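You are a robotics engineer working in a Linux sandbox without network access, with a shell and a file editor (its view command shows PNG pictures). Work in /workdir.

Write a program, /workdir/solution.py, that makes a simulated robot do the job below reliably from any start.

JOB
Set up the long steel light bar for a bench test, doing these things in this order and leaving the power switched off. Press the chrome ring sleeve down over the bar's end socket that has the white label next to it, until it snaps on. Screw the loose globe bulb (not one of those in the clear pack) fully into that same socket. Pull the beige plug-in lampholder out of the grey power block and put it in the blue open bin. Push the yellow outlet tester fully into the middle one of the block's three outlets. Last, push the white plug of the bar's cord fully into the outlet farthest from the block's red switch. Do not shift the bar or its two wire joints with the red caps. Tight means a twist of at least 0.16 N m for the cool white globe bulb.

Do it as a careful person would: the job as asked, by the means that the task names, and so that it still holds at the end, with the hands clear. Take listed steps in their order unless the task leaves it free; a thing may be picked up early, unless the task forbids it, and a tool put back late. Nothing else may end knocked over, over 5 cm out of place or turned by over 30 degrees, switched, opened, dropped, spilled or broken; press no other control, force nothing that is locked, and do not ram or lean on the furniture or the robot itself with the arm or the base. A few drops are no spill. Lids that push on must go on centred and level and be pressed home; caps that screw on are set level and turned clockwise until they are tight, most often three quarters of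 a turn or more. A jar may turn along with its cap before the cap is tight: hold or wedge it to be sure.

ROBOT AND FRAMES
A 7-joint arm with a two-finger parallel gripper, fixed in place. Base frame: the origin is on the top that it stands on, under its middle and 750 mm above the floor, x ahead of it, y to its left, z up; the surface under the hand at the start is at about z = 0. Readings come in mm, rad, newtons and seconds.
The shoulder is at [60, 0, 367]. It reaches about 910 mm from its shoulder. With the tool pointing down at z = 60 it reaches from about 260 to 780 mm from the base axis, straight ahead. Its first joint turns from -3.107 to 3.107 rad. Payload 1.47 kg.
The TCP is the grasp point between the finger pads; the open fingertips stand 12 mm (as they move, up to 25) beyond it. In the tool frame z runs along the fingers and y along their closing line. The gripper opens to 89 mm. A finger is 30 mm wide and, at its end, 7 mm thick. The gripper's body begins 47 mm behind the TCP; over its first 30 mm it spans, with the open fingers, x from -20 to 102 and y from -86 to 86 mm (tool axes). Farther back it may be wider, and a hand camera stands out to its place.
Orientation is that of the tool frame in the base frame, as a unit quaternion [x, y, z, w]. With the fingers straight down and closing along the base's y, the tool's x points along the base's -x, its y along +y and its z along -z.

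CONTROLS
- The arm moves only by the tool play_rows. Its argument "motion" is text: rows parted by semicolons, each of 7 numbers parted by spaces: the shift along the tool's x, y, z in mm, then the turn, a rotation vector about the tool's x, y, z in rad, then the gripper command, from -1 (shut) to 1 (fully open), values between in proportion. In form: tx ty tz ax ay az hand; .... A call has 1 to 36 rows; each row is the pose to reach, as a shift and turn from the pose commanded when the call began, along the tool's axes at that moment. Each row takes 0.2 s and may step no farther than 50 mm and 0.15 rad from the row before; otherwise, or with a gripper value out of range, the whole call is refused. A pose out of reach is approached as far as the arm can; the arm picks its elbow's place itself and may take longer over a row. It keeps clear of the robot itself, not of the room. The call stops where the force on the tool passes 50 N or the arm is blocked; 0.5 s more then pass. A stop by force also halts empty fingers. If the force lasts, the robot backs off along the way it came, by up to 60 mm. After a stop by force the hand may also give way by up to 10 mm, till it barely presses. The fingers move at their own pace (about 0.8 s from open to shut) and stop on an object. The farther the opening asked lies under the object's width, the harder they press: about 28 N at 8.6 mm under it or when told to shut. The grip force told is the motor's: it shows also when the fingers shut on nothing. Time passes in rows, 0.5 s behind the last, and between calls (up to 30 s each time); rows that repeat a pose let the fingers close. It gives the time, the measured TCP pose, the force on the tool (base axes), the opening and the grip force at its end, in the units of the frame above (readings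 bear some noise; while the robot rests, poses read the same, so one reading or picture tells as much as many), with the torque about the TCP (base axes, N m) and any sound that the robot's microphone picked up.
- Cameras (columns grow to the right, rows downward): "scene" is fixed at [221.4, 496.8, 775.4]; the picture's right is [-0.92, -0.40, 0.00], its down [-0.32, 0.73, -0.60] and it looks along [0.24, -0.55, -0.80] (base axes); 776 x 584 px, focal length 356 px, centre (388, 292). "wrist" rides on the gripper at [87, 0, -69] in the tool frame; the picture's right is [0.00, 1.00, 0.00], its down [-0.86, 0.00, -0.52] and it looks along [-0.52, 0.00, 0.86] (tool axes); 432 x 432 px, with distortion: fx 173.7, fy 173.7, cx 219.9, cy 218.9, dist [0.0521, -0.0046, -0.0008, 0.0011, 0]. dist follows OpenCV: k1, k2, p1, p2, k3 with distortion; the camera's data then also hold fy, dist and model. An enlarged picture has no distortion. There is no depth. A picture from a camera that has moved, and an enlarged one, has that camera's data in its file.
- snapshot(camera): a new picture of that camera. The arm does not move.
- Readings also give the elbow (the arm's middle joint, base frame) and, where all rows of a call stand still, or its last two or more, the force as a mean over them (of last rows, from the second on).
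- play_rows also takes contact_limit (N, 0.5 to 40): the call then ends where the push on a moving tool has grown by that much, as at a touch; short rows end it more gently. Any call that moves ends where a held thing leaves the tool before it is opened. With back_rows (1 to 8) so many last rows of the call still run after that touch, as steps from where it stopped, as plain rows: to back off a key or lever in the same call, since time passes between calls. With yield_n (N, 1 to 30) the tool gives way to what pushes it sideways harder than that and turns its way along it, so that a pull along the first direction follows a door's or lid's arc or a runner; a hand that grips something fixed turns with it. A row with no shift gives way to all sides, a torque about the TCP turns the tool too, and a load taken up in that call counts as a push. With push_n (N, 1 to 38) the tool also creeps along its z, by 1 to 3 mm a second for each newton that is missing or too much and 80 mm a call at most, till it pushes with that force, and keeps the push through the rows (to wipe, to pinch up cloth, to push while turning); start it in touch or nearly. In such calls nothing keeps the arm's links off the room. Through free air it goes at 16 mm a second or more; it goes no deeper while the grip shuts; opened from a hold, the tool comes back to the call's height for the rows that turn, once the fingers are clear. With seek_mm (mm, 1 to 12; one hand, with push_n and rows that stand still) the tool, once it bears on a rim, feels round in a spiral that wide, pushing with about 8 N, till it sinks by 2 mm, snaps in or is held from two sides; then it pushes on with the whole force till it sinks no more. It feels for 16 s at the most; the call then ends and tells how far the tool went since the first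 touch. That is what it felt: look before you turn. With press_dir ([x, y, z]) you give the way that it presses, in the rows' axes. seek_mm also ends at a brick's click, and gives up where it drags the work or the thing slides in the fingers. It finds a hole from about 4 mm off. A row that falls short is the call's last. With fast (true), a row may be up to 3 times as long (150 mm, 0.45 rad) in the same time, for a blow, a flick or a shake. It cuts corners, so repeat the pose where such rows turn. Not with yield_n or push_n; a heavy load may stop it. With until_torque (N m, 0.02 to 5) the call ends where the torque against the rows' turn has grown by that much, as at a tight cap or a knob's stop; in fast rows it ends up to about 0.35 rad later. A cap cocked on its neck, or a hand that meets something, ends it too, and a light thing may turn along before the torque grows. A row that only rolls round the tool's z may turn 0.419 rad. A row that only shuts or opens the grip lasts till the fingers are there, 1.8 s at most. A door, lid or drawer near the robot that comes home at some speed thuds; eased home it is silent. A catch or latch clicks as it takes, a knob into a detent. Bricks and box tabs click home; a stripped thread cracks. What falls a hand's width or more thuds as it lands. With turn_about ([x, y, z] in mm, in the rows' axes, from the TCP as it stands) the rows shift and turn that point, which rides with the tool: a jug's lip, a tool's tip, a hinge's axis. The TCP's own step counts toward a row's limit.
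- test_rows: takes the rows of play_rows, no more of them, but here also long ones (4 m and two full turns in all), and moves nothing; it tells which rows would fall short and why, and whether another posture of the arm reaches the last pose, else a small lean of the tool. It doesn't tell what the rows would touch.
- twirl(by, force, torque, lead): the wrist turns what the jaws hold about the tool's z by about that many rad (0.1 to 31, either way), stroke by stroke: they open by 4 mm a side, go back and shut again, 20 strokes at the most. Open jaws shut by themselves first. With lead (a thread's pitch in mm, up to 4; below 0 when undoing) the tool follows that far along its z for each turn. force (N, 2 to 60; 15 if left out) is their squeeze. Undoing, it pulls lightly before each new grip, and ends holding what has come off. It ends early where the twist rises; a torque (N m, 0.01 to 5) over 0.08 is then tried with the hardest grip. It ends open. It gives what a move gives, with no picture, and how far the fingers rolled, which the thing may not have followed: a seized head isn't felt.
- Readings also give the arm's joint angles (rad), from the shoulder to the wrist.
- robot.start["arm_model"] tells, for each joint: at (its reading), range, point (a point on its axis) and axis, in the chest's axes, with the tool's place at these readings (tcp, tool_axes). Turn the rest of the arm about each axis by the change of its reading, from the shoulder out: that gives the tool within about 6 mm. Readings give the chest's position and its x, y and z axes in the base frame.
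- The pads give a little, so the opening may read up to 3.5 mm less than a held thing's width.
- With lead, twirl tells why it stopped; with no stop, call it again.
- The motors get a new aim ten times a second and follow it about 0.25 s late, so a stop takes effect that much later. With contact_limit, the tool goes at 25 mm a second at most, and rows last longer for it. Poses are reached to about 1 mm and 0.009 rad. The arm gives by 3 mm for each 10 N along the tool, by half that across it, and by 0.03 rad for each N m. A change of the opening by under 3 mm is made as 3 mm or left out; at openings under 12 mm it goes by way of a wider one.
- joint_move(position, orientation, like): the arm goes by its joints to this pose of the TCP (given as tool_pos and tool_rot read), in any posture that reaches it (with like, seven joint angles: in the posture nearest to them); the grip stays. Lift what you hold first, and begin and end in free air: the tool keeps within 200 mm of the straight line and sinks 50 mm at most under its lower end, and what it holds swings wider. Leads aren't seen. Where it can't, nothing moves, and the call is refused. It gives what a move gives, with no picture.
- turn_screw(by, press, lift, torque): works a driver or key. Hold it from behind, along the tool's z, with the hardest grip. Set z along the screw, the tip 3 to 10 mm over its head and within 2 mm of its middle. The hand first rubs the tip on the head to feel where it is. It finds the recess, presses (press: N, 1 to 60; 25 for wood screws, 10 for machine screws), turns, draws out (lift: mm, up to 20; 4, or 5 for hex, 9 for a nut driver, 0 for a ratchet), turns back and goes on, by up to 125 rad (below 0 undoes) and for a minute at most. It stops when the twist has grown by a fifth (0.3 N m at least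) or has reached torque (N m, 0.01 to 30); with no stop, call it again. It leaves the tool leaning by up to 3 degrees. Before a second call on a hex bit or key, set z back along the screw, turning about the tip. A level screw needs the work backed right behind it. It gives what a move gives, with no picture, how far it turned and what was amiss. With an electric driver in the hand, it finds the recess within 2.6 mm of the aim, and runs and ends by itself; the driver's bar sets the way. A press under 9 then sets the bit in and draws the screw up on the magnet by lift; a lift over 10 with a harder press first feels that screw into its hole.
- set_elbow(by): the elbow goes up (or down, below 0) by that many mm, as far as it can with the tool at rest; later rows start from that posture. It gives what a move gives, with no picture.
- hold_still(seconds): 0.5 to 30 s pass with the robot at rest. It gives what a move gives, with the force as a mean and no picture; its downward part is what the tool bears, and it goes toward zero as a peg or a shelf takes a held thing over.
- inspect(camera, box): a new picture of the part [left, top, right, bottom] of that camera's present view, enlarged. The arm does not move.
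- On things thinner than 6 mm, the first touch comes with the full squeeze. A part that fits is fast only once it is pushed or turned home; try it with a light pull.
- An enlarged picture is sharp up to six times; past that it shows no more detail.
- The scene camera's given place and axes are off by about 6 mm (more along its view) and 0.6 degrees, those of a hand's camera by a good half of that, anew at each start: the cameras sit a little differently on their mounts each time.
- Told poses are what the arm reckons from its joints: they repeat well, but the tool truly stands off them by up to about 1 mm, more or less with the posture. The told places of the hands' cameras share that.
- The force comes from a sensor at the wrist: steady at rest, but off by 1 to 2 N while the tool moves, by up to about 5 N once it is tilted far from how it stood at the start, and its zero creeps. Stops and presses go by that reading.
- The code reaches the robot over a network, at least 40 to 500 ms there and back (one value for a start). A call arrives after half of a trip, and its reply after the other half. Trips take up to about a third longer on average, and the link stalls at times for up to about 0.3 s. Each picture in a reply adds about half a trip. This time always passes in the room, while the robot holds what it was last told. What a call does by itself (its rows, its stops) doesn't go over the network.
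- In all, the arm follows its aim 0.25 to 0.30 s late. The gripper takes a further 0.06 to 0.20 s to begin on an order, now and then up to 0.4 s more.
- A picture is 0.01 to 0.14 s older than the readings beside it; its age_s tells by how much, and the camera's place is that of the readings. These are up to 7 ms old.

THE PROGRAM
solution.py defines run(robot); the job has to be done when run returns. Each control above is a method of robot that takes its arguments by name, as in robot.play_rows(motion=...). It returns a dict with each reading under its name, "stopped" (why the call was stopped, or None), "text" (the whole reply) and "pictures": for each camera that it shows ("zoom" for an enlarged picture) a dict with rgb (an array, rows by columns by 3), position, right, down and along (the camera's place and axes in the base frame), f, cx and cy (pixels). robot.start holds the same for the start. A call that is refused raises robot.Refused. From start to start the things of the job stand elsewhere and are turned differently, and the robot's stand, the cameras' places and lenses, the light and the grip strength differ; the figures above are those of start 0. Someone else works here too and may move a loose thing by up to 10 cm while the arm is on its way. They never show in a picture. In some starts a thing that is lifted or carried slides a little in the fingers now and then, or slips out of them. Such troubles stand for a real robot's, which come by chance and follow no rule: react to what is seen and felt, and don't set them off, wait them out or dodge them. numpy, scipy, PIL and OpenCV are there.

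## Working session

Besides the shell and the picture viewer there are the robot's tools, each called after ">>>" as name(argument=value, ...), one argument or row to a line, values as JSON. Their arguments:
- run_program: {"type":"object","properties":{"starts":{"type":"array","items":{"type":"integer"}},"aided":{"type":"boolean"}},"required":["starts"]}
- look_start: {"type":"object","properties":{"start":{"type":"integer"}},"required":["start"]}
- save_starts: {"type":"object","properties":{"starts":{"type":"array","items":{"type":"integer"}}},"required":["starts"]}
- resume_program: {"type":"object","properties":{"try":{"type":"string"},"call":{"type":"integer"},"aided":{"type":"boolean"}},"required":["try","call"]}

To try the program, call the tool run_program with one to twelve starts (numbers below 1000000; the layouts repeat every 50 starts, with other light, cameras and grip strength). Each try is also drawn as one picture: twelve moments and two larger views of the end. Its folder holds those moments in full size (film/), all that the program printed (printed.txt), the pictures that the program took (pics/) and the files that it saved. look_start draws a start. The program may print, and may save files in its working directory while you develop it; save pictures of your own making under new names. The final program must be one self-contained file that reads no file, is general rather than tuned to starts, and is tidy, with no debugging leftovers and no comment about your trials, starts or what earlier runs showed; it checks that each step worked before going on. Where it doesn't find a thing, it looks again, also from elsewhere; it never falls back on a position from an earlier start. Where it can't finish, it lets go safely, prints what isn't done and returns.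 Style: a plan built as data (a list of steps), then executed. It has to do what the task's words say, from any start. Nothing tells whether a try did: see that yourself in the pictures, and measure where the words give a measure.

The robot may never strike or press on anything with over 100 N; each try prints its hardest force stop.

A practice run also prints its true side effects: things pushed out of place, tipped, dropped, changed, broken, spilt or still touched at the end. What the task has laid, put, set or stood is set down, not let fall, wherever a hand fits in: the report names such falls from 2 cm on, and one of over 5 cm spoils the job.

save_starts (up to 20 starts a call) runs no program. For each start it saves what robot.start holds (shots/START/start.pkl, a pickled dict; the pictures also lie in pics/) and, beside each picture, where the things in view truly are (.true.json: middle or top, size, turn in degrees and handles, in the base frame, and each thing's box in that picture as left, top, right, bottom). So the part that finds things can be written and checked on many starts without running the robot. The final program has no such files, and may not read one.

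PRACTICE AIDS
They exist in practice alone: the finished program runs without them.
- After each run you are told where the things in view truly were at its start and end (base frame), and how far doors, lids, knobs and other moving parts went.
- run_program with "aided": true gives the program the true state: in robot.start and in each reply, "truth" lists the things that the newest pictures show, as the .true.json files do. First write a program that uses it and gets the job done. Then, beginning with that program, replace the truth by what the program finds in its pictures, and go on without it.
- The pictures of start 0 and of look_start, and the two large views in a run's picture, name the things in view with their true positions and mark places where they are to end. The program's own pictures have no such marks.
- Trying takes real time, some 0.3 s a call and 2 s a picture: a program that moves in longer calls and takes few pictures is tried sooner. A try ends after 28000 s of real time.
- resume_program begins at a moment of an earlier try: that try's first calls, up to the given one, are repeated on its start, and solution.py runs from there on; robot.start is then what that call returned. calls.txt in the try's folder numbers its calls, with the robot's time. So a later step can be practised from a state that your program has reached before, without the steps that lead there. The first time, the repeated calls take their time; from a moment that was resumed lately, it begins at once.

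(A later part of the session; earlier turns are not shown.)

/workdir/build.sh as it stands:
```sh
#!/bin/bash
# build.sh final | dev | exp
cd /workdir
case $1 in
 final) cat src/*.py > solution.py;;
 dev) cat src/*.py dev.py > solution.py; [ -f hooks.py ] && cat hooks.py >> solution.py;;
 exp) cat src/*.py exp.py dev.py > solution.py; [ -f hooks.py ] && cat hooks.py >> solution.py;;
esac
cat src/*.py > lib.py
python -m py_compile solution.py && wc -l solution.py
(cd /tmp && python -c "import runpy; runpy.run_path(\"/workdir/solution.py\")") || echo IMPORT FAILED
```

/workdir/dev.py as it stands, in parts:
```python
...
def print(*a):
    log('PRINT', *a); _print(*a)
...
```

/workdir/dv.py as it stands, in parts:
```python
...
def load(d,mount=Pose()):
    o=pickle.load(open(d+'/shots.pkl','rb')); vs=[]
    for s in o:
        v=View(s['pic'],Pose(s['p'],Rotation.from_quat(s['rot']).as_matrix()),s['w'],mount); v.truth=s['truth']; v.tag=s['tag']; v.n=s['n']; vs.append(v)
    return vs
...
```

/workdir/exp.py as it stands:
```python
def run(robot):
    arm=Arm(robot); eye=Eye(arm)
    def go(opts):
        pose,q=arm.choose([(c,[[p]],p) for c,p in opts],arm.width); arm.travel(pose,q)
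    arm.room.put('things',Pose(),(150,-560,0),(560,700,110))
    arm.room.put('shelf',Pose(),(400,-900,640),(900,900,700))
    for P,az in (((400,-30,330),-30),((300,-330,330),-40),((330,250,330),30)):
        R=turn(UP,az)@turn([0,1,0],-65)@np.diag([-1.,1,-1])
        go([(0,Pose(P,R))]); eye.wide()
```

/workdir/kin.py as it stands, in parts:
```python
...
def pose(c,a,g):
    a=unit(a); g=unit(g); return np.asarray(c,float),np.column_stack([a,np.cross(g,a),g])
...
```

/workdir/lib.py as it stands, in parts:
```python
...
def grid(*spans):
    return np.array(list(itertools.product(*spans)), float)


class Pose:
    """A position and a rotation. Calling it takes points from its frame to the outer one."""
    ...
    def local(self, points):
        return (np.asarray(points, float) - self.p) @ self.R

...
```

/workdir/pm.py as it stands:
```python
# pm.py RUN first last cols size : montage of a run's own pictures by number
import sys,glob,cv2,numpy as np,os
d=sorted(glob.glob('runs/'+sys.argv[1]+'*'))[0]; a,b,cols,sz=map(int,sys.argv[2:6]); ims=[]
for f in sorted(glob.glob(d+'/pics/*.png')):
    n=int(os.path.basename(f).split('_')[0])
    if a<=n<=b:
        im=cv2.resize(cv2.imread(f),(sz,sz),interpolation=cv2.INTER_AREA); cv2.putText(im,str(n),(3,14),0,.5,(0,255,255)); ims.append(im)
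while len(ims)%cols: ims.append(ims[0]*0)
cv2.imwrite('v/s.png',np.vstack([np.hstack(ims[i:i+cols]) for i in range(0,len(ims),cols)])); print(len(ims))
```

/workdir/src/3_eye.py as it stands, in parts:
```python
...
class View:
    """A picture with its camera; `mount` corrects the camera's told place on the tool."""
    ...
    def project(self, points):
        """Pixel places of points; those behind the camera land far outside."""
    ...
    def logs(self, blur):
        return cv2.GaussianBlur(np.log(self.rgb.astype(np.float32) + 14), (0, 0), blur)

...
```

View /workdir/v/s.png

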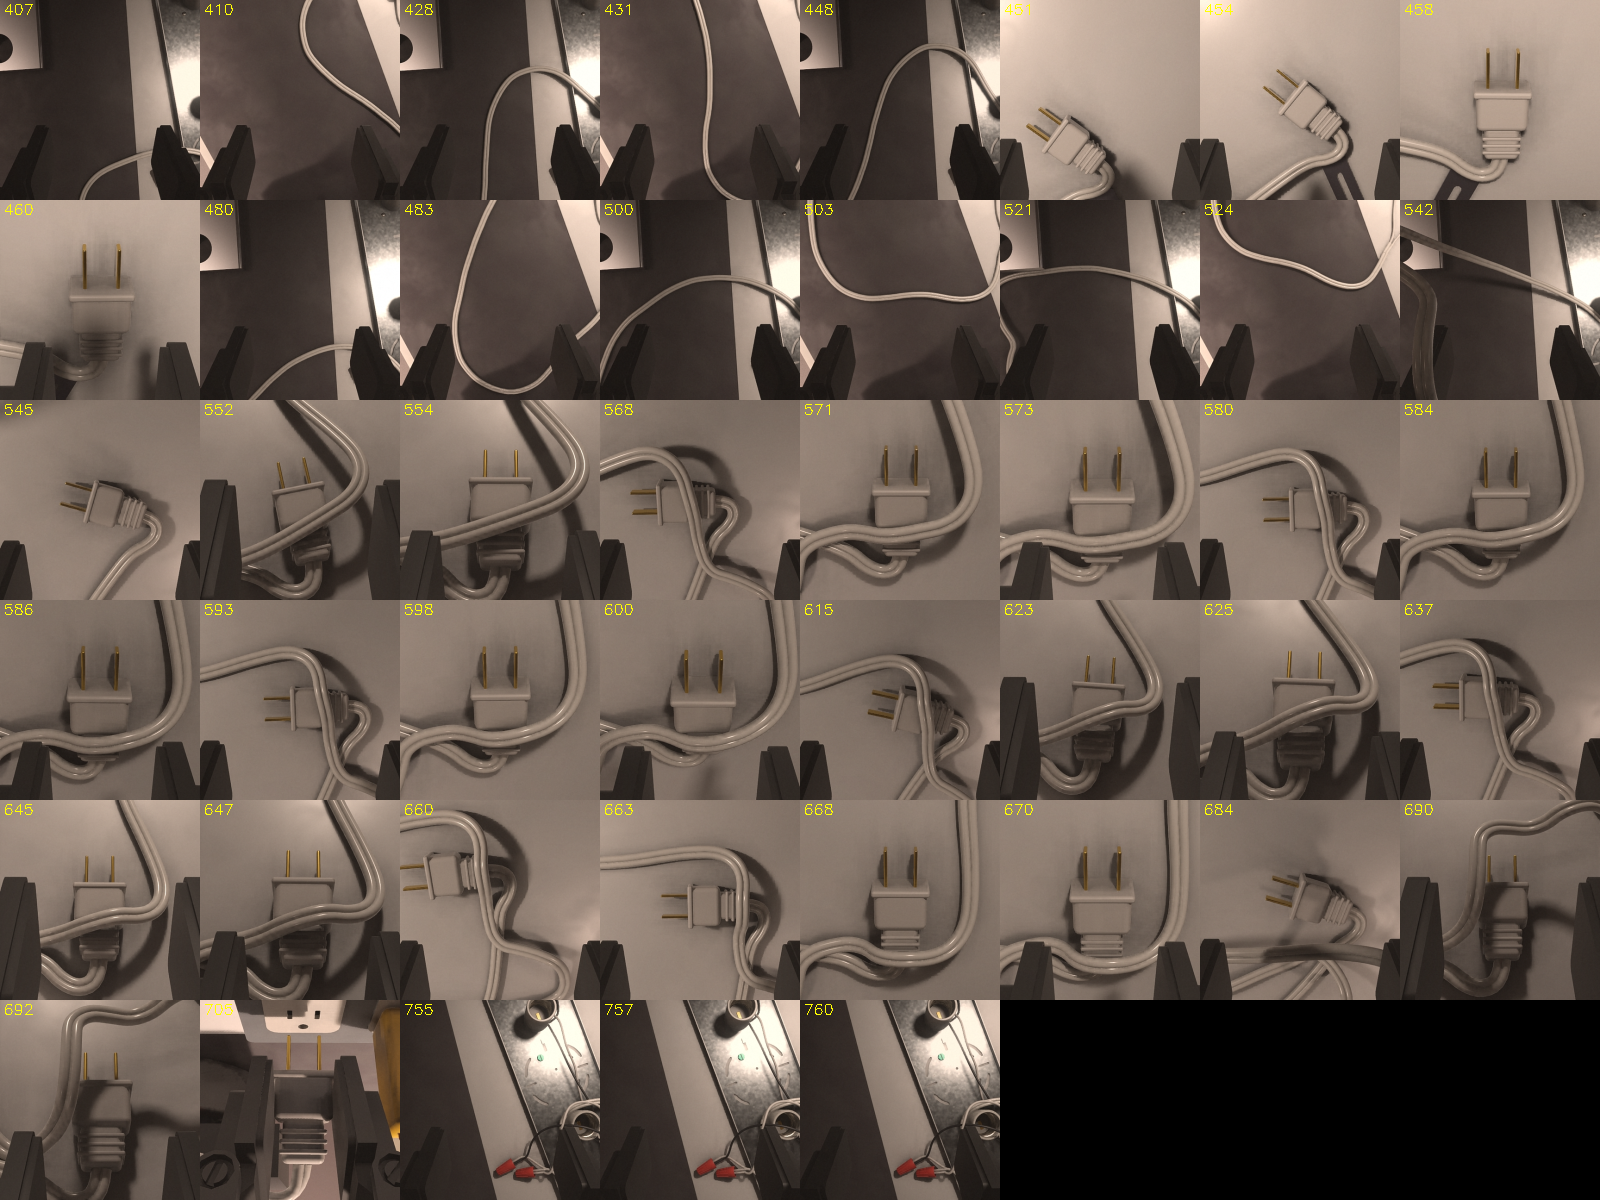

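```bash
cd /workdir && python pm.py 102_start39 500 545 3 432; python - <<'E'
import cv2,json,numpy as np
a=cv2.imread('v/s.png'); cv2.imwrite('v/s.png',(255*(a/255.)**0.6).astype(np.uint8))
for n in (483,500,503,521,524,542):
    print(n,open('runs/102_start39/pics/%d_zoom.json'%n).read()[:175])
E
ls runs/102_start39/film; sed -n 470,505p runs/102_start39/calls.txt | awk '{printf "%s %s %s; ",$1,$2,$4}'
```

```text
6
483 {"position": [43.2, 385.8, 275.7], "right": [0.9159, -0.4014, 0.0008], "down": [-0.3957, -0.9026, 0.1694], "along": [-0.0672, -0.1555, -0.9855], "f": 434.1, "cx": 219.6, "cy":
500 {"position": [98.0, 557.1, 280.2], "right": [0.9978, -0.0661, 0.0046], "down": [-0.0661, -0.9978, -0.0008], "along": [0.0046, 0.0004, -1.0], "f": 436.7, "cx": 220.9, "cy": 222
503 {"position": [44.1, 386.3, 276.0], "right": [0.9144, -0.4049, 0.0018], "down": [-0.3989, -0.9, 0.176], "along": [-0.0697, -0.1617, -0.9843], "f": 436.7, "cx": 220.9, "cy": 225
521 {"position": [98.7, 557.1, 280.4], "right": [0.9975, -0.0707, -0.0012], "down": [-0.0707, -0.9975, -0.0002], "along": [-0.0012, 0.0003, -1.0], "f": 436.7, "cx": 218.4, "cy": 2
524 {"position": [43.6, 385.7, 276.1], "right": [0.9149, -0.4036, -0.0013], "down": [-0.3977, -0.9019, 0.1686], "along": [-0.0692, -0.1537, -0.9857], "f": 436.7, "cx": 218.4, "cy"
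542 {"position": [97.9, 556.1, 280.3], "right": [0.9979, -0.064, -0.0006], "down": [-0.064, -0.9979, -0.0029], "along": [-0.0004, 0.003, -1.0], "f": 436.7, "cx": 218.4, "cy": 225.
00_0s.png
01_35s.png
02_77s.png
03_127s.png
04_179s.png
05_261s.png
06_367s.png
07_539s.png
08_701s.png
09_865s.png
10_1012s.png
11_1165s.png
470 803.2 inspect; 471 805.2 joint_move; 472 806.9 joint_move; 473 807.1 inspect; 474 809.8 joint_move; 475 811.9 joint_move; 476 813.5 play_rows; 477 815.1 play_rows; 478 818.0 play_rows; 479 819.0 play_rows; 480 820.8 play_rows; 481 821.9 play_rows; 482 824.5 play_rows; 483 827.1 play_rows; 484 828.3 play_rows; 485 830.1 play_rows; 486 831.8 play_rows; 487 833.4 play_rows; 488 834.9 joint_move; 489 836.3 joint_move; 490 836.6 inspect; 491 838.7 joint_move; 492 840.3 joint_move; 493 840.6 inspect; 494 842.5 joint_move; 495 844.4 joint_move; 496 846.4 joint_move; 497 848.4 joint_move; 498 849.6 joint_move; 499 851.2 play_rows; 500 851.4 inspect; 501 852.8 play_rows; 502 853.1 inspect; 503 854.2 play_rows; 504 857.0 play_rows; 505 859.0 play_rows; 
```

View /workdir/v/s.png

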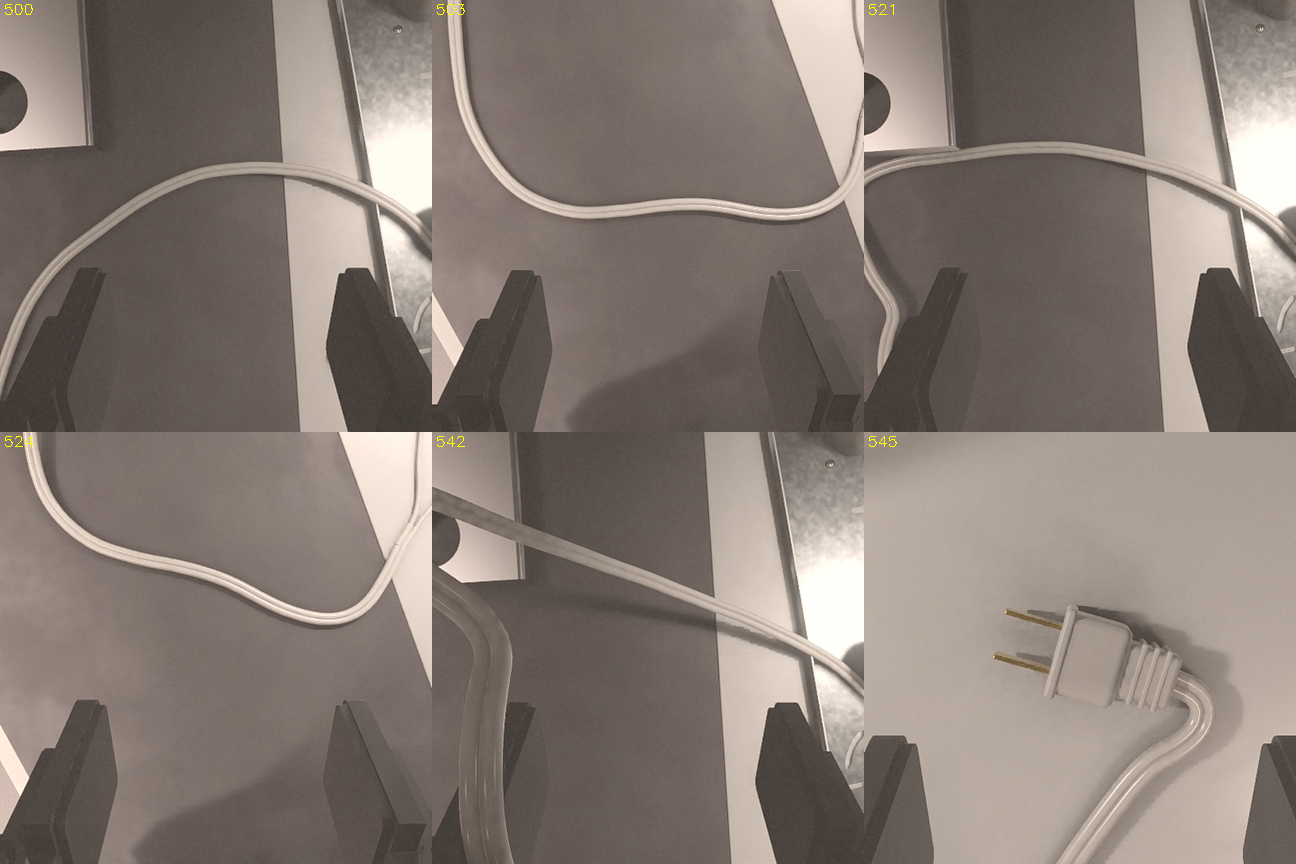

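```bash
cd /workdir && python pm.py 102_start36 415 800 9 170; python - <<'E'
import cv2,json,numpy as np
a=cv2.imread('v/s.png'); cv2.imwrite('v/s.png',(255*(a/255.)**0.7).astype(np.uint8))
E
```

```text
45
```

View /workdir/v/s.png

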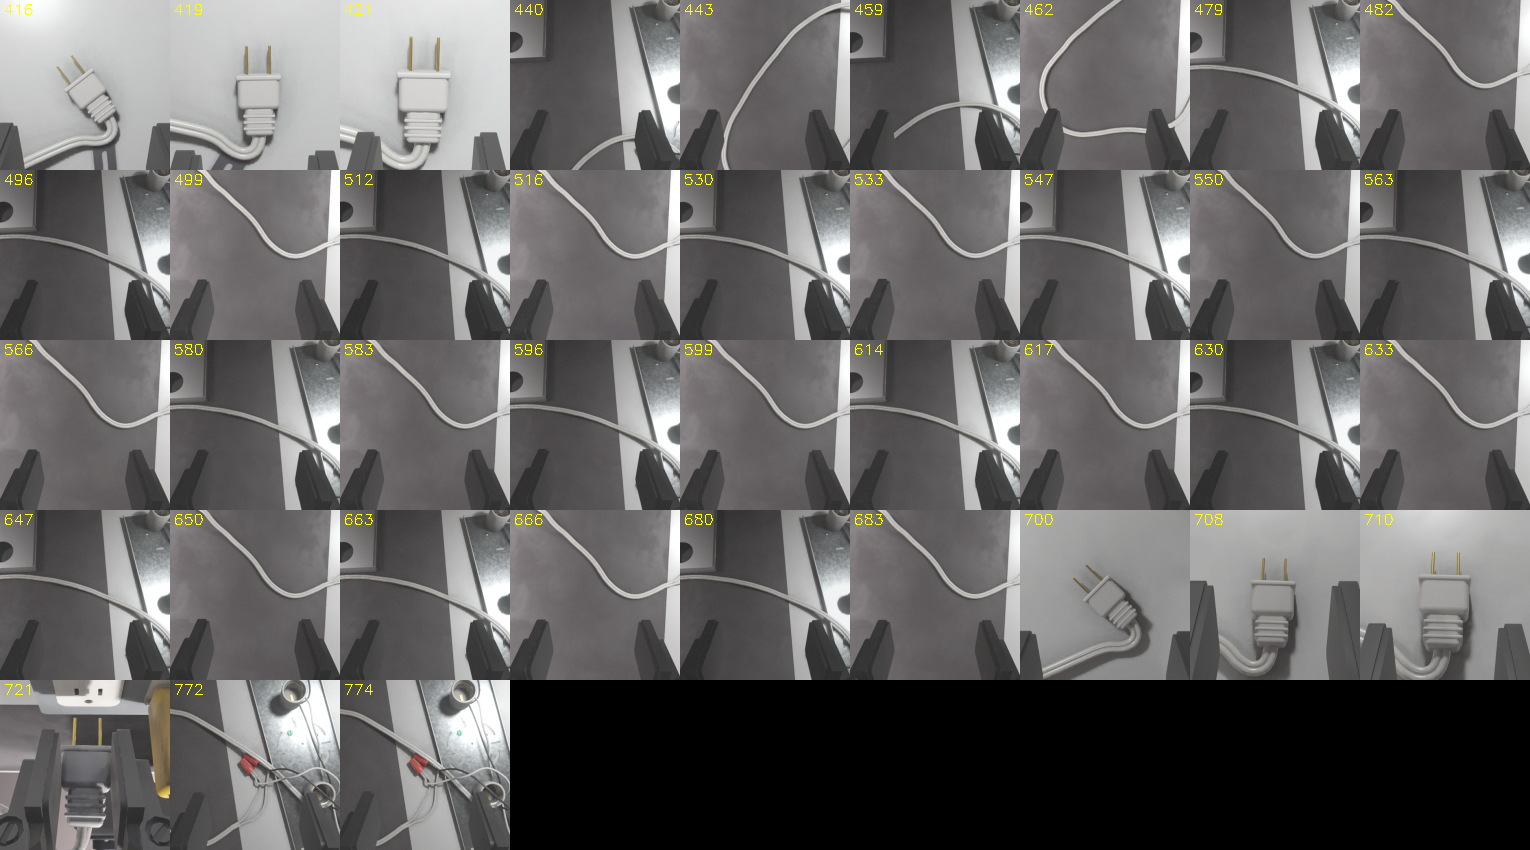

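```bash
cd /workdir && sed -n 1,280p src/2_arm.py
```

```text
# ---------------------------------------------------------------- the arm and the room

FULL_OPENING = 88.9
WRIST_LENGTH = 247.0        # from the TCP back to the wrist's bend
ELBOW_RANGE = 0.82, 3.06    # rad; it jams where stretched straight, and the arm meets itself where folded


def tip_length(width):
    """How far the fingertips stand beyond the TCP at this opening."""
    return np.sqrt(55 ** 2 - (width / 2 - 9) ** 2) - 30


@lru_cache(maxsize=None)
def hand_points(opening):
    """Points along the edges of the fingers, their links, the gripper's body and the camera, in the tool frame."""
    half, tip, knuckle = opening / 2, tip_length(opening), (52 + 0.39 * opening, -42 - 0.3 * opening)
    edges = [[(x, half + 7, tip), (x, half + 13, tip - 10), (x, half + 13, tip - 43)] for x in (-16, 0, 16)]
    edges += [[(x, half + 13, tip - 43), (x, *knuckle), (x, 50, -90)] for x in (-7, 7)]
    edges += [[(-33, 45, -150), (-20, 50, -48), (30, 50, -48), (37, 45, -150)], [(0, 50, -48), (0, 52, -170)],
              [(-20, 15, -48), (-57, 18, -83), (-57, 18, -120)],
              [(30, 15, -48), (80, 21, -76), (98, 21, -65), (110, 21, -87), (90, 21, -101), (37, 15, -128)]]
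    points = np.vstack([np.linspace(a, b, int(norm(np.subtract(b, a)) / 25) + 2)
                        for edge in edges for a, b in zip(edge, edge[1:])])
    return np.unique(np.vstack([points, points * (1, -1, 1)]), axis=0)


class Kinematics:
    """Joint angles to tool pose and back."""

    def __init__(self, start):
        model, chest = start["arm_model"], np.array(start["chest position"])
        self.rest = np.array(model["at"])
        self.low, self.high = np.array(model["range"]).T
        self.low[3], self.high[3] = ELBOW_RANGE
        self.points, self.axes = np.array(model["point"]) + chest, unit(model["axis"])
        self.tool = Pose(np.array(model["tcp"]) + chest, np.array(model["tool_axes"]).T)
        self.shoulder = self.points[1]

    def forward(self, q):
        """The tool's pose, and a point and the direction of each joint's axis."""
        turns = Rotation.from_rotvec(self.axes * (q - self.rest)[:, None]).as_matrix()
        R, t = np.eye(3), np.zeros(3)
        points, axes = np.empty((2, 7, 3))
        for i in range(7):
            points[i], axes[i] = R @ self.points[i] + t, R @ self.axes[i]
            R = R @ turns[i]
            t = points[i] - R @ self.points[i]
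        return Pose(t, R) @ self.tool, points, axes

    def solve(self, pose, q):
        """The posture near q that reaches the pose with the elbow up, or None."""
        for attempt in range(45):
            tool, points, axes = self.forward(q)
            miss = np.r_[(pose.p - tool.p) / 300, cv2.Rodrigues(pose.R @ tool.R.T)[0].ravel()]
            jacobian = np.vstack([np.cross(axes, tool.p - points).T / 300, axes.T])
            inverse = np.linalg.solve(jacobian @ jacobian.T + 1e-3 * np.eye(6), jacobian).T
            step = inverse @ miss
            if attempt < 25:
                ease = np.clip(q, self.low + 0.3, self.high - 0.3) - q
                ease[2] -= 0.5 * q[2]
                step += 0.8 * (ease - inverse @ jacobian @ ease)
            size = np.abs(step).max()
            if size < 0.01 and np.abs(miss).max() < 0.002:
                return q
            q = np.clip(q + step * min(1, 0.5 / max(size, 1e-9)), self.low + 0.03, self.high - 0.03)
        return None

    def place(self, q, point):
        """The posture near q, with the wrist as it is, that brings the TCP to a point."""
        q = q.copy()
        for _ in range(8):
            tool, points, axes = self.forward(q)
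            jacobian = np.cross(axes, tool.p - points).T[:, :4] / 300
            step = jacobian.T @ np.linalg.solve(jacobian @ jacobian.T + 0.01 * np.eye(3), (point - tool.p) / 300)
            q[:4] += np.clip(step, -0.3, 0.3)
            q = np.clip(q, self.low + 0.05, self.high - 0.05)
        return q

    def postures(self, pose):
        """The different postures that reach a pose."""
        wrist = pose.backed(WRIST_LENGTH).p - self.shoulder
        found = []
        if norm(wrist) > 780:
            return found
        for twist, bend in (0, 1.2), (1.3, 1.0), (-1.3, 1.0), (0, -0.6):
            seed = np.array([np.arctan2(wrist[1], wrist[0]), 0, 0, 2.1, twist, bend, 0])
            x = self.forward(seed)[0].R.T @ pose.R[:, 0]
            roll = np.arctan2(x[1], x[0])
            for seed[6] in [roll] if abs(roll) < 2.2 else [2.6, -2.6]:
                q = self.solve(pose, seed.copy())
                if q is not None and all(np.abs(q - other).max() > 0.3 for other in found):
                    found.append(q)
        return found

    def strain(self, q):
        """Grows toward the joints' ends, with a swung-out elbow and with the wrist bent backward."""
        room = np.minimum(q - self.low, self.high - q)
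        room[3] += 0.25
        return (12 * (np.maximum(0.5 - room, 0) ** 2).sum() + 0.5 * q[2] ** 2 + 0.25 * q[4] ** 2 + 0.1 * q[6] ** 2
                + 4 * np.clip(-q[5], 0, 0.6))


class Room:
    """What the arm has to keep clear of, as named boxes with rounded edges."""

    def __init__(self):
        self.solids = {}
        self.put("table", Pose(), (-2000, -2000, -100), (2000, 2000, 0))

    def put(self, name, pose, low, high, rounding=0.0):
        self.solids[name] = pose, np.array(low, float), np.array(high, float), rounding

    def remove(self, name):
        self.solids.pop(name, None)

    def gap_to(self, name, points):
        """Each point's distance from one solid."""
        return self.gaps(points, skip=set(self.solids) - {name})

    def gaps(self, points, skip=()):
        """Each point's distance from the nearest solid."""
        poses, low, high, rounding = zip(*(solid for name, solid in self.solids.items() if name not in skip))
        local = (np.atleast_2d(points) - np.array([[pose.p] for pose in poses])) @ np.array([pose.R for pose in poses])
        beyond = np.maximum(np.array(low)[:, None] - local, local - np.array(high)[:, None])
        gaps = norm(np.maximum(beyond, 0), axis=2) + np.minimum(beyond.max(axis=2), 0)
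        return (gaps - np.array(rounding)[:, None]).min(axis=0).reshape(np.shape(points)[:-1])


class Arm:
    """Plans and makes the moves, and keeps the newest readings."""

    def __init__(self, robot):
        self.robot, self.kin, self.room = robot, Kinematics(robot.start), Room()
        self.sounds, self.refused = "", []
        self.take(robot.start)
        self.aim = self.pose    # the pose last commanded
        self.opening = self.width if self.reply["finger_force"] < 5 else 0.0
        self.room.put("column", Pose(self.kin.shoulder), (0, 0, -400), (0, 0, 30), 70)
        self.room.put("stand", Pose(), (-145, -218, 0), (135, 218, 100))
        for side, y in ("left", 170), ("right", -170):
            self.room.put(f"{side} post", Pose((-105, y, 0)), (0, 0, 0), (0, 0, 950), 30)

    def take(self, reply):
        self.reply = reply
        self.pose = Pose(reply["tool_pos"], Rotation.from_quat(reply["tool_rot"]).as_matrix())
        self.q, self.width = np.array(reply["joint angles"]), reply["gripper_width"]
        self.force, self.moment = np.array(reply["contact_force"]), np.array(reply["moment"])
        self.sounds += "".join(line for line in reply["text"].splitlines() if line.startswith("heard"))
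        return reply

    # Planning

    def hand_gap(self, pose, opening, skip=()):
        """The least distance between the hand and the room; fingertips may go near the table."""
        points = hand_points(round(opening))
        gaps = self.room.gaps(pose(points), (*skip, "table"))
        wrist = self.room.gaps(pose([(0, 0, -z) for z in (160, 190, 220, WRIST_LENGTH)]), skip) - 44
        return min(gaps.min(), wrist.min(), pose(points[points[:, 2] < -35])[:, 2].min())

    def link_gap(self, q, skip=()):
        """The least distance between the forearm and the room."""
        points = self.kin.forward(q)[1]
        forearm = np.linspace(points[3], points[4], 7)
        return min(self.room.gaps(forearm[:4], (*skip, "column")).min(),
                   self.room.gaps(forearm[4:], skip).min()) - 55

    def rate(self, path, opening, skip=()):
        """The cost and the first posture of the best way to follow these poses in one go."""
        best = np.inf, None
        gap = min(self.hand_gap(pose, opening, skip) for pose in path if pose is not self.pose)
        if gap < 3:
            return best
        for first in [self.q] if path[0] is self.pose else self.kin.postures(path[0]):
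            if any(np.abs(first - q).max() < 0.15 for q in self.refused):
                continue
            q, worst, least = first, 0.0, gap
            for pose in path:
                before, q = q, self.kin.solve(pose, q)
                if q is None or np.abs(q - before).max() > 1.7:
                    break
                worst, least = max(worst, self.kin.strain(q)), min(least, self.link_gap(q, skip) + 3)
            else:
                cost = worst + max(0.0, 20 - least) / 10 + 0.02 * ((first - self.q) ** 2).sum()
                if least >= 3 and cost < best[0]:
                    best = cost, first
        return best

    def choose(self, options, opening, skip=(), good=0.5):
        """Picks among (penalty, paths, label); gives the label, its very first pose and the posture there.

        Every path of an option has to be within reach. A cost within `good` of
        the best that could still come ends the search.
        """
        best = np.inf, None
        for penalty, paths, label in sorted(options, key=lambda option: option[0]):
            if penalty + good >= best[0]:
                break
            total, postures = penalty, []
            for path in paths:
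                cost, q = self.rate(path, opening, skip)
                total += cost / len(paths)
                postures.append(q)
                if total >= best[0]:
                    break
            else:
                best = total, label, paths[0][0], postures[0]
        if best[1] is None:
            raise OutOfReach("there is no way to reach it")
        return best[1:]

    def leant(self, tips, R, axis=None, wanted=0):
        """The tool with its fingertips at a point, leant about an axis as wanted, or as the arm's reach calls for."""
        axis = np.cross(UP, tips - self.kin.shoulder) if axis is None else axis
        for lean in sorted(range(-60, 61, 3), key=lambda lean: abs(lean - wanted)):
            tool = Pose(tips, turn(axis, lean) @ R).backed(tip_length(18)).raised(15 * abs(level(lean)[1]))
            if 290 < norm(tool.backed(WRIST_LENGTH).p - self.kin.shoulder) < 680:
                break
        return tool

    def travel_gap(self, q):
        tool = self.kin.forward(q)[0]
        load = self.room.gaps(tool([(0, 0, 30)]))[0] - 35
        return min(self.hand_gap(tool, self.width), self.link_gap(q), load)

    def is_free(self, stops):
        """Whether the joints can go straight from each of these postures to the next."""
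        way = np.vstack([np.linspace(a, b, int(np.abs(b - a).max() / 0.1) + 3)[1:] for a, b in zip(stops, stops[1:])])
        ends = [(q, self.travel_gap(q) - 4) for q in (stops[0], stops[-1])]
        return all(self.travel_gap(q) >= min(25, *(gap + 15 * np.abs(q - end).max() for end, gap in ends))
                   for q in way[:-1])

    def detours(self, a, b):
        """Lists of postures by which the arm might go from a to b, the plainest first."""
        def shifted(q, height, inward=0):
            tool = self.kin.forward(q)[0]
            found = self.kin.solve(tool.moved(height * UP - inward * level(azimuth_of(tool.p))), q)
            return q - (0, height / 400, 0, 0, 0, 0, 0) if found is None else found

        def arched(height):
            start, end = (self.kin.forward(q)[0].p for q in (a, b))
            return [self.kin.place(a + share * (b - a),
                                   start + share * (end - start) + height * np.sqrt(np.sin(np.pi * share)) * UP)
                    for share in np.linspace(0, 1, 7)[1:-1]]

        def tucked(q):
            return np.array([q[0], -0.45, 0, 2.6, 0, 1.0, q[6]])

        def swung(q, to):
            return np.r_[to[0], q[1:]]

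        middle = (a + b) / 2
        if self.opening == 0 and np.abs(b - a)[:6].max() > 0.6:     # what is carried stays low and on course
            yield from map(arched, (0, 30, 60, 100, 140))
        yield []
        for height in 50, 110, 180:
            yield [shifted(middle, height)]
            yield [shifted(a, height), shifted(b, height)]
            yield arched(height)
        yield [shifted(a, -70, 130)]
        yield [tucked(middle)]
        yield [swung(a, b)]
        yield [swung(b, a)]
        yield [shifted(a, 110), tucked(middle), shifted(b, 110)]
        yield [shifted(a, 110), tucked(a), tucked(b), shifted(b, 110)]
        scatter, limits = np.random.default_rng(0).normal, (self.kin.low + 0.1, self.kin.high - 0.1)
        for height in 60, 120:
            above = shifted(a, height), shifted(b, height)
            for spread in np.linspace(0.2, 0.6, 40):
                yield [above[0], np.clip(scatter((middle + tucked(middle)) / 2, 0.4), *limits), above[1]]
                yield [np.clip(scatter(q, spread), *limits) for q in (a, b)]

    def route(self, goal):
        """Postures that lead to the goal through free air."""
        for between in self.detours(self.q, goal):
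            stops = [self.q, *between, goal]
            if self.is_free(stops):
                return stops
        raise OutOfReach("there is no free way for the arm")
```

```bash
cd /workdir && sed -n 85,182p src/3_eye.py; grep -n "^CORD" -B1 -A3 src/4_things.py; grep -n "class Eye" -A40 src/3_eye.py | grep -n "def zoom" -A22
```

```text
# ---------------------------------------------------------------- pictures

class View:
    """A picture with its camera; `mount` corrects the camera's told place on the tool."""

    def __init__(self, picture, tool, width, mount):
        self.rgb, self.tool, self.width = picture["rgb"], tool, width
        axes = np.column_stack([picture["right"], picture["down"], picture["along"]])
        self.told = tool.inverse() @ Pose(picture["position"], axes)
        self.focal = np.array([picture["f"], picture.get("fy", picture["f"])])
        self.centre = np.array([picture["cx"], picture["cy"]]) - 0.5
        self.distortion = np.array(picture.get("dist", np.zeros(5)), float)
        self.set_mount(mount)
        self.clear = self.clear_of_hand()
        self.fields = {}

    def set_mount(self, mount):
        self.camera = self.tool @ mount @ self.told

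    def project(self, points):
        """Pixel places of points; those behind the camera land far outside."""
        local = self.camera.local(points)
        depth = np.maximum(local[..., 2], 1e-3)
        x, y = np.clip(local[..., 0] / depth, -2, 2), np.clip(local[..., 1] / depth, -2, 2)
        k1, k2, p1, p2, _ = self.distortion
        r = x * x + y * y
        gain = 1 + k1 * r + k2 * r * r
        return self.centre + self.focal * np.stack([x * gain + 2 * p1 * x * y + p2 * (r + 2 * x * x),
                                                    y * gain + 2 * p2 * x * y + p1 * (r + 2 * y * y)], axis=-1)

    def clear_of_hand(self):
        """1 where the picture shows the room, 0 where the gripper is in the way."""
        clear = np.ones(self.rgb.shape[:2], np.float32)
        half, tip = self.width / 2, tip_length(self.width)
        pieces = [grid((-30, 28), (-62, 62), (-70, -46))]
        for side in 1, -1:
            pieces.append(grid((-16, 16), side * (half + np.array([-1, 13])), (tip + 1.5, tip - 40)))
            pieces.append(np.vstack([grid((-17, 17), side * (half + np.array([2, 26])), (tip - 32, tip - 55)),
                                     grid((-17, 17), side * np.array([20, half + 45]), (-60,))]))
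        for piece in pieces:
            cv2.fillConvexPoly(clear, cv2.convexHull(self.project(self.tool(piece)).astype(np.int32)), 0)
        return clear

    def logs(self, blur):
        return cv2.GaussianBlur(np.log(self.rgb.astype(np.float32) + 14), (0, 0), blur)

    def edges(self, tinted, spread):
        """How clearly an edge runs through each pixel, as a vector at twice the edge's angle."""
        if (tinted, spread) not in self.fields:
            if spread:
                field = cv2.GaussianBlur(self.edges(tinted, 0), (0, 0), spread) * np.hypot(1, spread / 1.5)
                field[..., 2] = self.clear
            else:
                blur = 0.8 if self.distortion.any() else 1.3
                logs = self.logs(blur)
                if tinted:
                    logs = logs - 0.85 * logs.mean(axis=2, keepdims=True)
                dy, dx = np.gradient(logs, axis=(0, 1))
                xx, yy, xy = (dx * dx).sum(axis=2), (dy * dy).sum(axis=2), (dx * dy).sum(axis=2)
                scale = cv2.dilate(xx + yy, np.ones((5, 5))) + 5 * np.median(xx + yy) + 1e-6
                field = np.dstack([(yy - xx) / scale, -2 * xy / scale, np.ones_like(xx)]) * self.clear[..., None]
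            self.fields[tinted, spread] = field.astype(np.float32)
        return self.fields[tinted, spread]

    def agreement(self, outline, places, rotations, slack):
        """For each of some poses: the edge strength along the outline, its length in view and in all."""
        eyes = np.einsum("nji,nj->ni", rotations, self.camera.p - places)
        points, directions, shown = outline.seen_from(eyes)
        turned = rotations.transpose(0, 2, 1)
        points = points @ turned + places[:, None]
        pixels = self.project(points)
        dx, dy = np.moveaxis(unit(self.project(points + 0.1 * directions @ turned) - pixels), 2, 0)
        spread = slack * self.focal[0] / np.median(norm(eyes, axis=1))
        field = self.edges(outline.tinted, 0 if spread < 0.6 else 2 ** (round(2 * np.log2(spread)) / 2))
        field = cv2.remap(field, pixels.astype(np.float32), None, cv2.INTER_LINEAR)
        weight = shown * field[..., 2]
        strength = field[..., 0] * (dx * dx - dy * dy) + field[..., 1] * 2 * dx * dy
        return (strength * weight).sum(axis=1), weight.sum(axis=1), shown.sum(axis=1)

    def from_above(self, image, centre, span, pitch):
        """An image of this view laid out on a level square round centre, and each cell's place."""
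        steps = np.arange(-span, span + pitch, pitch)
        places = centre + np.dstack(np.meshgrid(steps, steps, [0.0], indexing="ij"))
        return cv2.remap(image, self.project(places).astype(np.float32), None, cv2.INTER_LINEAR), places

    def coloured(self, colour):
        """1 where the picture has a colour."""
        logs = self.logs(0.7)
        tints = np.dstack([logs[..., 0] - logs[..., 1], logs[..., 1] - logs[..., 2]])
        tints -= np.clip(np.median(tints, axis=(0, 1)), -0.1, 0.1)
        return np.all((tints > colour.low) & (tints < colour.high), axis=2) * self.clear

    def shows(self, colour, points):
        """Whether most of these points have a colour within 2 mm of them."""
        size = 2 * int(2 * self.focal[0] / norm(self.camera.p - points[0])) + 3
        near = cv2.dilate(self.coloured(colour), np.ones((size, size)))
        return cv2.remap(near, self.project(points[None]).astype(np.float32), None, cv2.INTER_LINEAR).mean() > 0.6

91-    [lying(0, 8)], BRASS, 35, 0.27, ((-25, -14, -8), (25, 14, 8), 0), np.array([17.0, 0, 0]), prongs_fit)
92:CORD = Outline([brick((-3, -25, -1), (3, 25, 5), 2.6, 3)], 25)
93-
94-
95-def search(thing, views, centre, span, allowed):
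14:273-    def zoom(self, point, radius):
15-274-        """An enlarged picture of what lies within radius of a point."""
16-275-        self.lens.tool = self.arm.pose
17-276-        self.lens.set_mount(self.mount)
18-277-        size = self.lens.rgb.shape[0]
19-278-        middle = self.lens.project(point)
20-279-        half = np.clip(self.lens.focal[0] * radius / max(self.lens.camera.local(point)[2], 1), 36, size / 2)
21-280-        u, v = np.clip(middle, half, size - half)
22-281-        box = [int(u - half), int(v - half), int(u + half), int(v + half)]
23-282-        return self.view_of(self.arm.robot.inspect(camera="wrist", box=box), "zoom")
24-283-
25-284-    def pose_to_see(self, point, distance, azimuth, slant=0.0):
26-285-        """The tool pose from which the camera looks at a point, slanted from azimuth's side."""
27-286-        told = self.lens.told
28-287-        inward = np.degrees(np.arctan2(-told.R[0, 2], told.R[2, 2]))
29-288-        R = pointing_down(azimuth, inward - slant)
30-289-        return Pose(point - R @ told([0, 0, distance]), R)
31-290-
32-291-
33-292-def calibrate(outline, views, poses, height):
34-293-    """The camera's mount, and the place of a flat thing at this height, that make all views agree.
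35-294-
36-295-    poses tells where the thing seems to be in each view.
```

```bash
cd /workdir && cat > t59.py <<'E'
# all strand candidates in pay_out / ease: score, place, and brightness contrast across the strand
from off import *
import sys,cv2
def contrast(v,pose):
    g=v.logs(0.8).mean(axis=2)
    P=pose(grid((-9,0,9),np.arange(-20,21,5),(3,))); px=v.project(P).astype(np.float32)
    b=cv2.remap(g,px[None],None,cv2.INTER_LINEAR).reshape(3,-1); c=cv2.remap(v.clear,px[None],None,cv2.INTER_LINEAR).reshape(3,-1)
    return np.median(b[1]-np.maximum(b[0],b[2])), c[1].mean()
rows=[]
for r in sorted(sum([glob.glob('runs/'+a+'*') for a in sys.argv[1:]],[])):
    S=pickle.load(open(r+'/states.pkl','rb')); b=S[max(S)]['job']['bar']; bar=Pose(b[1],b[2])
    for i,s in enumerate(pickle.load(open(r+'/shots.pkl','rb'))):
        if 'strands' not in s['tag']: continue
        v=View(s['pic'],Pose(s['p'],Rotation.from_quat(s['rot']).as_matrix()),s['w'],Pose(*s['mount']))
        for n,p,R,sc in s['fits']:
            if sc>0.36: rows.append((sc,*contrast(v,Pose(p,R)),*bar.local(p)[:2],r[5:],i))
A=np.array([r[:5] for r in rows]); print(len(A))
print(np.histogram(A[A[:,0]>0.42,1],np.arange(-0.4,1.7,0.1))[0])
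print(np.histogram(A[A[:,0]<=0.42,1],np.arange(-0.4,1.7,0.1))[0])
for r in rows:
    if r[0]>0.42 and r[1]<0.3: print('%.2f c %.2f clear %.2f at %.0f,%.0f %s:%d'%r)
E
python t59.py 095 097 098 | head -40
```

```text
842
[  6   7   3   5   0   0   2   5  22  91 245 284  22   0   0   0   0   0   0   0]
[ 1  0  1  5  1  0  0  1  0  1  5 36  1  0  0  0  0  0  0  0]
0.50 c -0.89 clear 1.00 at -252,190 095_start300:78
0.43 c -0.44 clear 0.44 at -177,65 095_start304:50
0.54 c -0.82 clear 0.67 at -307,65 095_start304:59
0.59 c -0.84 clear 1.00 at -221,165 095_start304:59
0.46 c -1.04 clear 0.56 at -190,40 095_start304:61
0.65 c -1.11 clear 1.00 at -214,190 095_start304:63
0.52 c -0.03 clear 0.33 at -180,190 095_start307:57
0.83 c -0.22 clear 1.00 at -135,65 095_start307:75
0.80 c -0.73 clear 0.89 at -367,90 095_start307:75
0.83 c -0.35 clear 1.00 at -135,65 095_start307:77
0.86 c -0.72 clear 0.78 at -368,90 095_start307:77
0.43 c -0.97 clear 0.56 at -190,40 095_start312:71
0.44 c -0.81 clear 0.56 at -326,90 095_start312:71
0.49 c -0.82 clear 0.56 at -139,65 095_start312:73
0.48 c -0.86 clear 1.00 at -302,190 095_start312:73
0.62 c -0.33 clear 0.11 at -320,40 095_start312:80
0.51 c -0.33 clear 0.11 at -323,65 095_start312:80
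0.53 c -1.16 clear 1.00 at -228,165 095_start312:80
0.55 c -0.85 clear 1.00 at -220,190 095_start312:80
0.52 c -1.16 clear 1.00 at -228,165 095_start312:82
0.58 c -0.83 clear 1.00 at -220,190 095_start312:82
0.44 c 0.27 clear 0.37 at -165,65 095_start324:75
0.44 c -0.15 clear 1.00 at -271,190 095_start326:95
0.47 c -0.04 clear 0.67 at -159,65 095_start331:68
0.45 c -0.01 clear 0.67 at -165,65 095_start331:70
0.42 c -0.02 clear 0.33 at -180,190 095_start331:70
0.79 c -0.27 clear 1.00 at -168,65 095_start331:88
0.52 c -0.86 clear 1.00 at -261,165 095_start331:88
0.67 c -0.52 clear 1.00 at -175,65 095_start331:90
0.69 c -0.44 clear 1.00 at -175,65 095_start331:92
0.48 c -0.45 clear 0.44 at -178,65 097_start352:50
0.60 c -0.89 clear 1.00 at -234,165 097_start352:60
0.59 c -0.87 clear 1.00 at -211,190 097_start352:60
0.42 c -0.93 clear 0.67 at -302,65 097_start352:62
0.55 c -1.14 clear 1.00 at -238,140 097_start352:64
0.57 c -0.95 clear 1.00 at -282,190 097_start352:64
0.48 c -1.20 clear 1.00 at -237,165 097_start352:71
```

```bash
cd /workdir && ./build.sh dev
```

```text
2142 solution.py
```

>>> run_program(
  starts=[38],
  aided=true,
)

```text
start 38: the program ran to its end; ended at 235 s after 144 calls; force stops 0; side effects: none; picture: runs/103_start38/film.png
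truly, at the start (base frame, mm): fourth lampholder middle [229.0, 153.0, 17.0], turned to 0.0 degrees (shut -2.0, open 2.0); plug-in lampholder middle [190.0, -345.0, 53.0], turned -90.0 degrees; parts bin top [396.0, -335.0, 4.0], turned 1.0 degrees; outlet tester middle [278.0, -141.0, 14.0], turned -107.0 degrees; middle bench outlet middle [190.0, -295.0, 31.0], turned -90.0 degrees; extension cord plug middle [21.0, 270.0, 8.0], turned -91.0 degrees; left bench outlet middle [190.0, -245.0, 31.0], turned -90.0 degrees; parts bin middle [396.0, -335.0, 38.0], turned 1.0 degrees; parts dish middle [540.0, -255.0, 21.0], turned -90.0 degrees; voltage pen button middle [288.0, -314.0, 20.0], slid to -0.0 (shut 0.0, open 2.0); battery cap middle [274.0, -227.0, 10.0], turned 99.0 degrees; cool white globe bulb middle [390.0, 0.0, 50.0], turned -90.0 degrees; voltage pen middle [285.0, -300.0, 9.0], turned 99.0 degrees
truly, at the end (base frame, mm): fourth lampholder middle [229.0, 153.0, 17.0], turned to 0.0 degrees (shut -2.0, open 2.0); plug-in lampholder middle [190.0, -345.0, 53.0], turned -90.0 degrees; outlet tester middle [278.0, -141.0, 14.0], turned -107.0 degrees; middle bench outlet middle [190.0, -295.0, 31.0], turned -90.0 degrees; extension cord plug middle [21.0, 270.0, 8.0], turned -91.0 degrees; left bench outlet middle [190.0, -245.0, 31.0], turned -90.0 degrees; chrome socket sleeve middle [391.0, -135.0, 11.0], turned -154.0 degrees; cool white globe bulb middle [390.0, 0.0, 50.0], turned -90.0 degrees; battery cap middle [274.0, -227.0, 10.0], turned 99.0 degrees; insulation offcut middle [530.0, -240.0, 16.0], turned 108.0 degrees; insulation offcut middle [522.0, -270.0, 16.0], turned 108.0 degrees; parts bin middle [396.0, -335.0, 38.0],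 turned 1.0 degrees; parts dish middle [540.0, -255.0, 21.0], turned -90.0 degrees; insulation offcut middle [556.0, -238.0, 16.0], turned 108.0 degrees; voltage pen middle [285.0, -300.0, 9.0], turned 99.0 degrees; insulation offcut middle [552.0, -265.0, 16.0], turned 108.0 degrees
truly, parts that move: fourth lampholder turns from -2 (shut) to 2 (open) degrees: 0 at the start, 0 to 0 on the way, 0 at the end; voltage pen button slides from 0 (shut) to 2 (open) mm: -0 at the start, -0 to -0 on the way, -0 at the end; power block switch turns from -12 (shut) to 12 (open) degrees: -12 at the start, -12 to -12 on the way, -12 at the end; test button slides from 0 (shut) to 3 (open) mm: -0 at the start, -0 to -0 on the way, -0 at the end; reset button slides from 0 (shut) to 3 (open) mm: -0 at the start, -0 to -0 on the way, -0 at the end; dimmer knob turns from -135 (shut) to 135 (open) degrees: 135 at the start, 135 to 135 on the way, 135 at the end; third lampholder turns from -2 (shut) to 2 (open) degrees: 0 at the start, 0 to 0 on the way, 0 at the end; desk lamp shade turns from 0 (shut) to 30 (open) degrees: -0 at the start, -0 to -0 on the way, -0 at the end
While trying to press the sleeve onto the labelled socket: there is no way to reach it.
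While trying to press the sleeve onto the labelled socket: there is no way to reach it.
While trying to press the sleeve onto the labelled socket: there is no way to reach it.
While trying to press the sleeve onto the labelled socket: there is no way to reach it.
While trying to press the sleeve onto the labelled socket: there is no way to reach it.
While trying to press the sleeve onto the labelled socket: there is no way to reach it.
While trying to press the sleeve onto the labelled socket: there is no way to reach it.
While trying to press the sleeve onto the labelled socket: there is no way to reach it.
Not done: press the sleeve onto the labelled socket; set the bulb in that socket; screw the bulb tight; move the lampholder from the block to the bin; push the tester into the middle outlet; note where the red caps lie; make room round the plug; bring the plug across the bar; pay out slack cord; draw the cord halfway; pay out more cord; push the plug into the outlet farthest from the switch; ease the slack cord back; leave the red caps where they were; take the hand away
```

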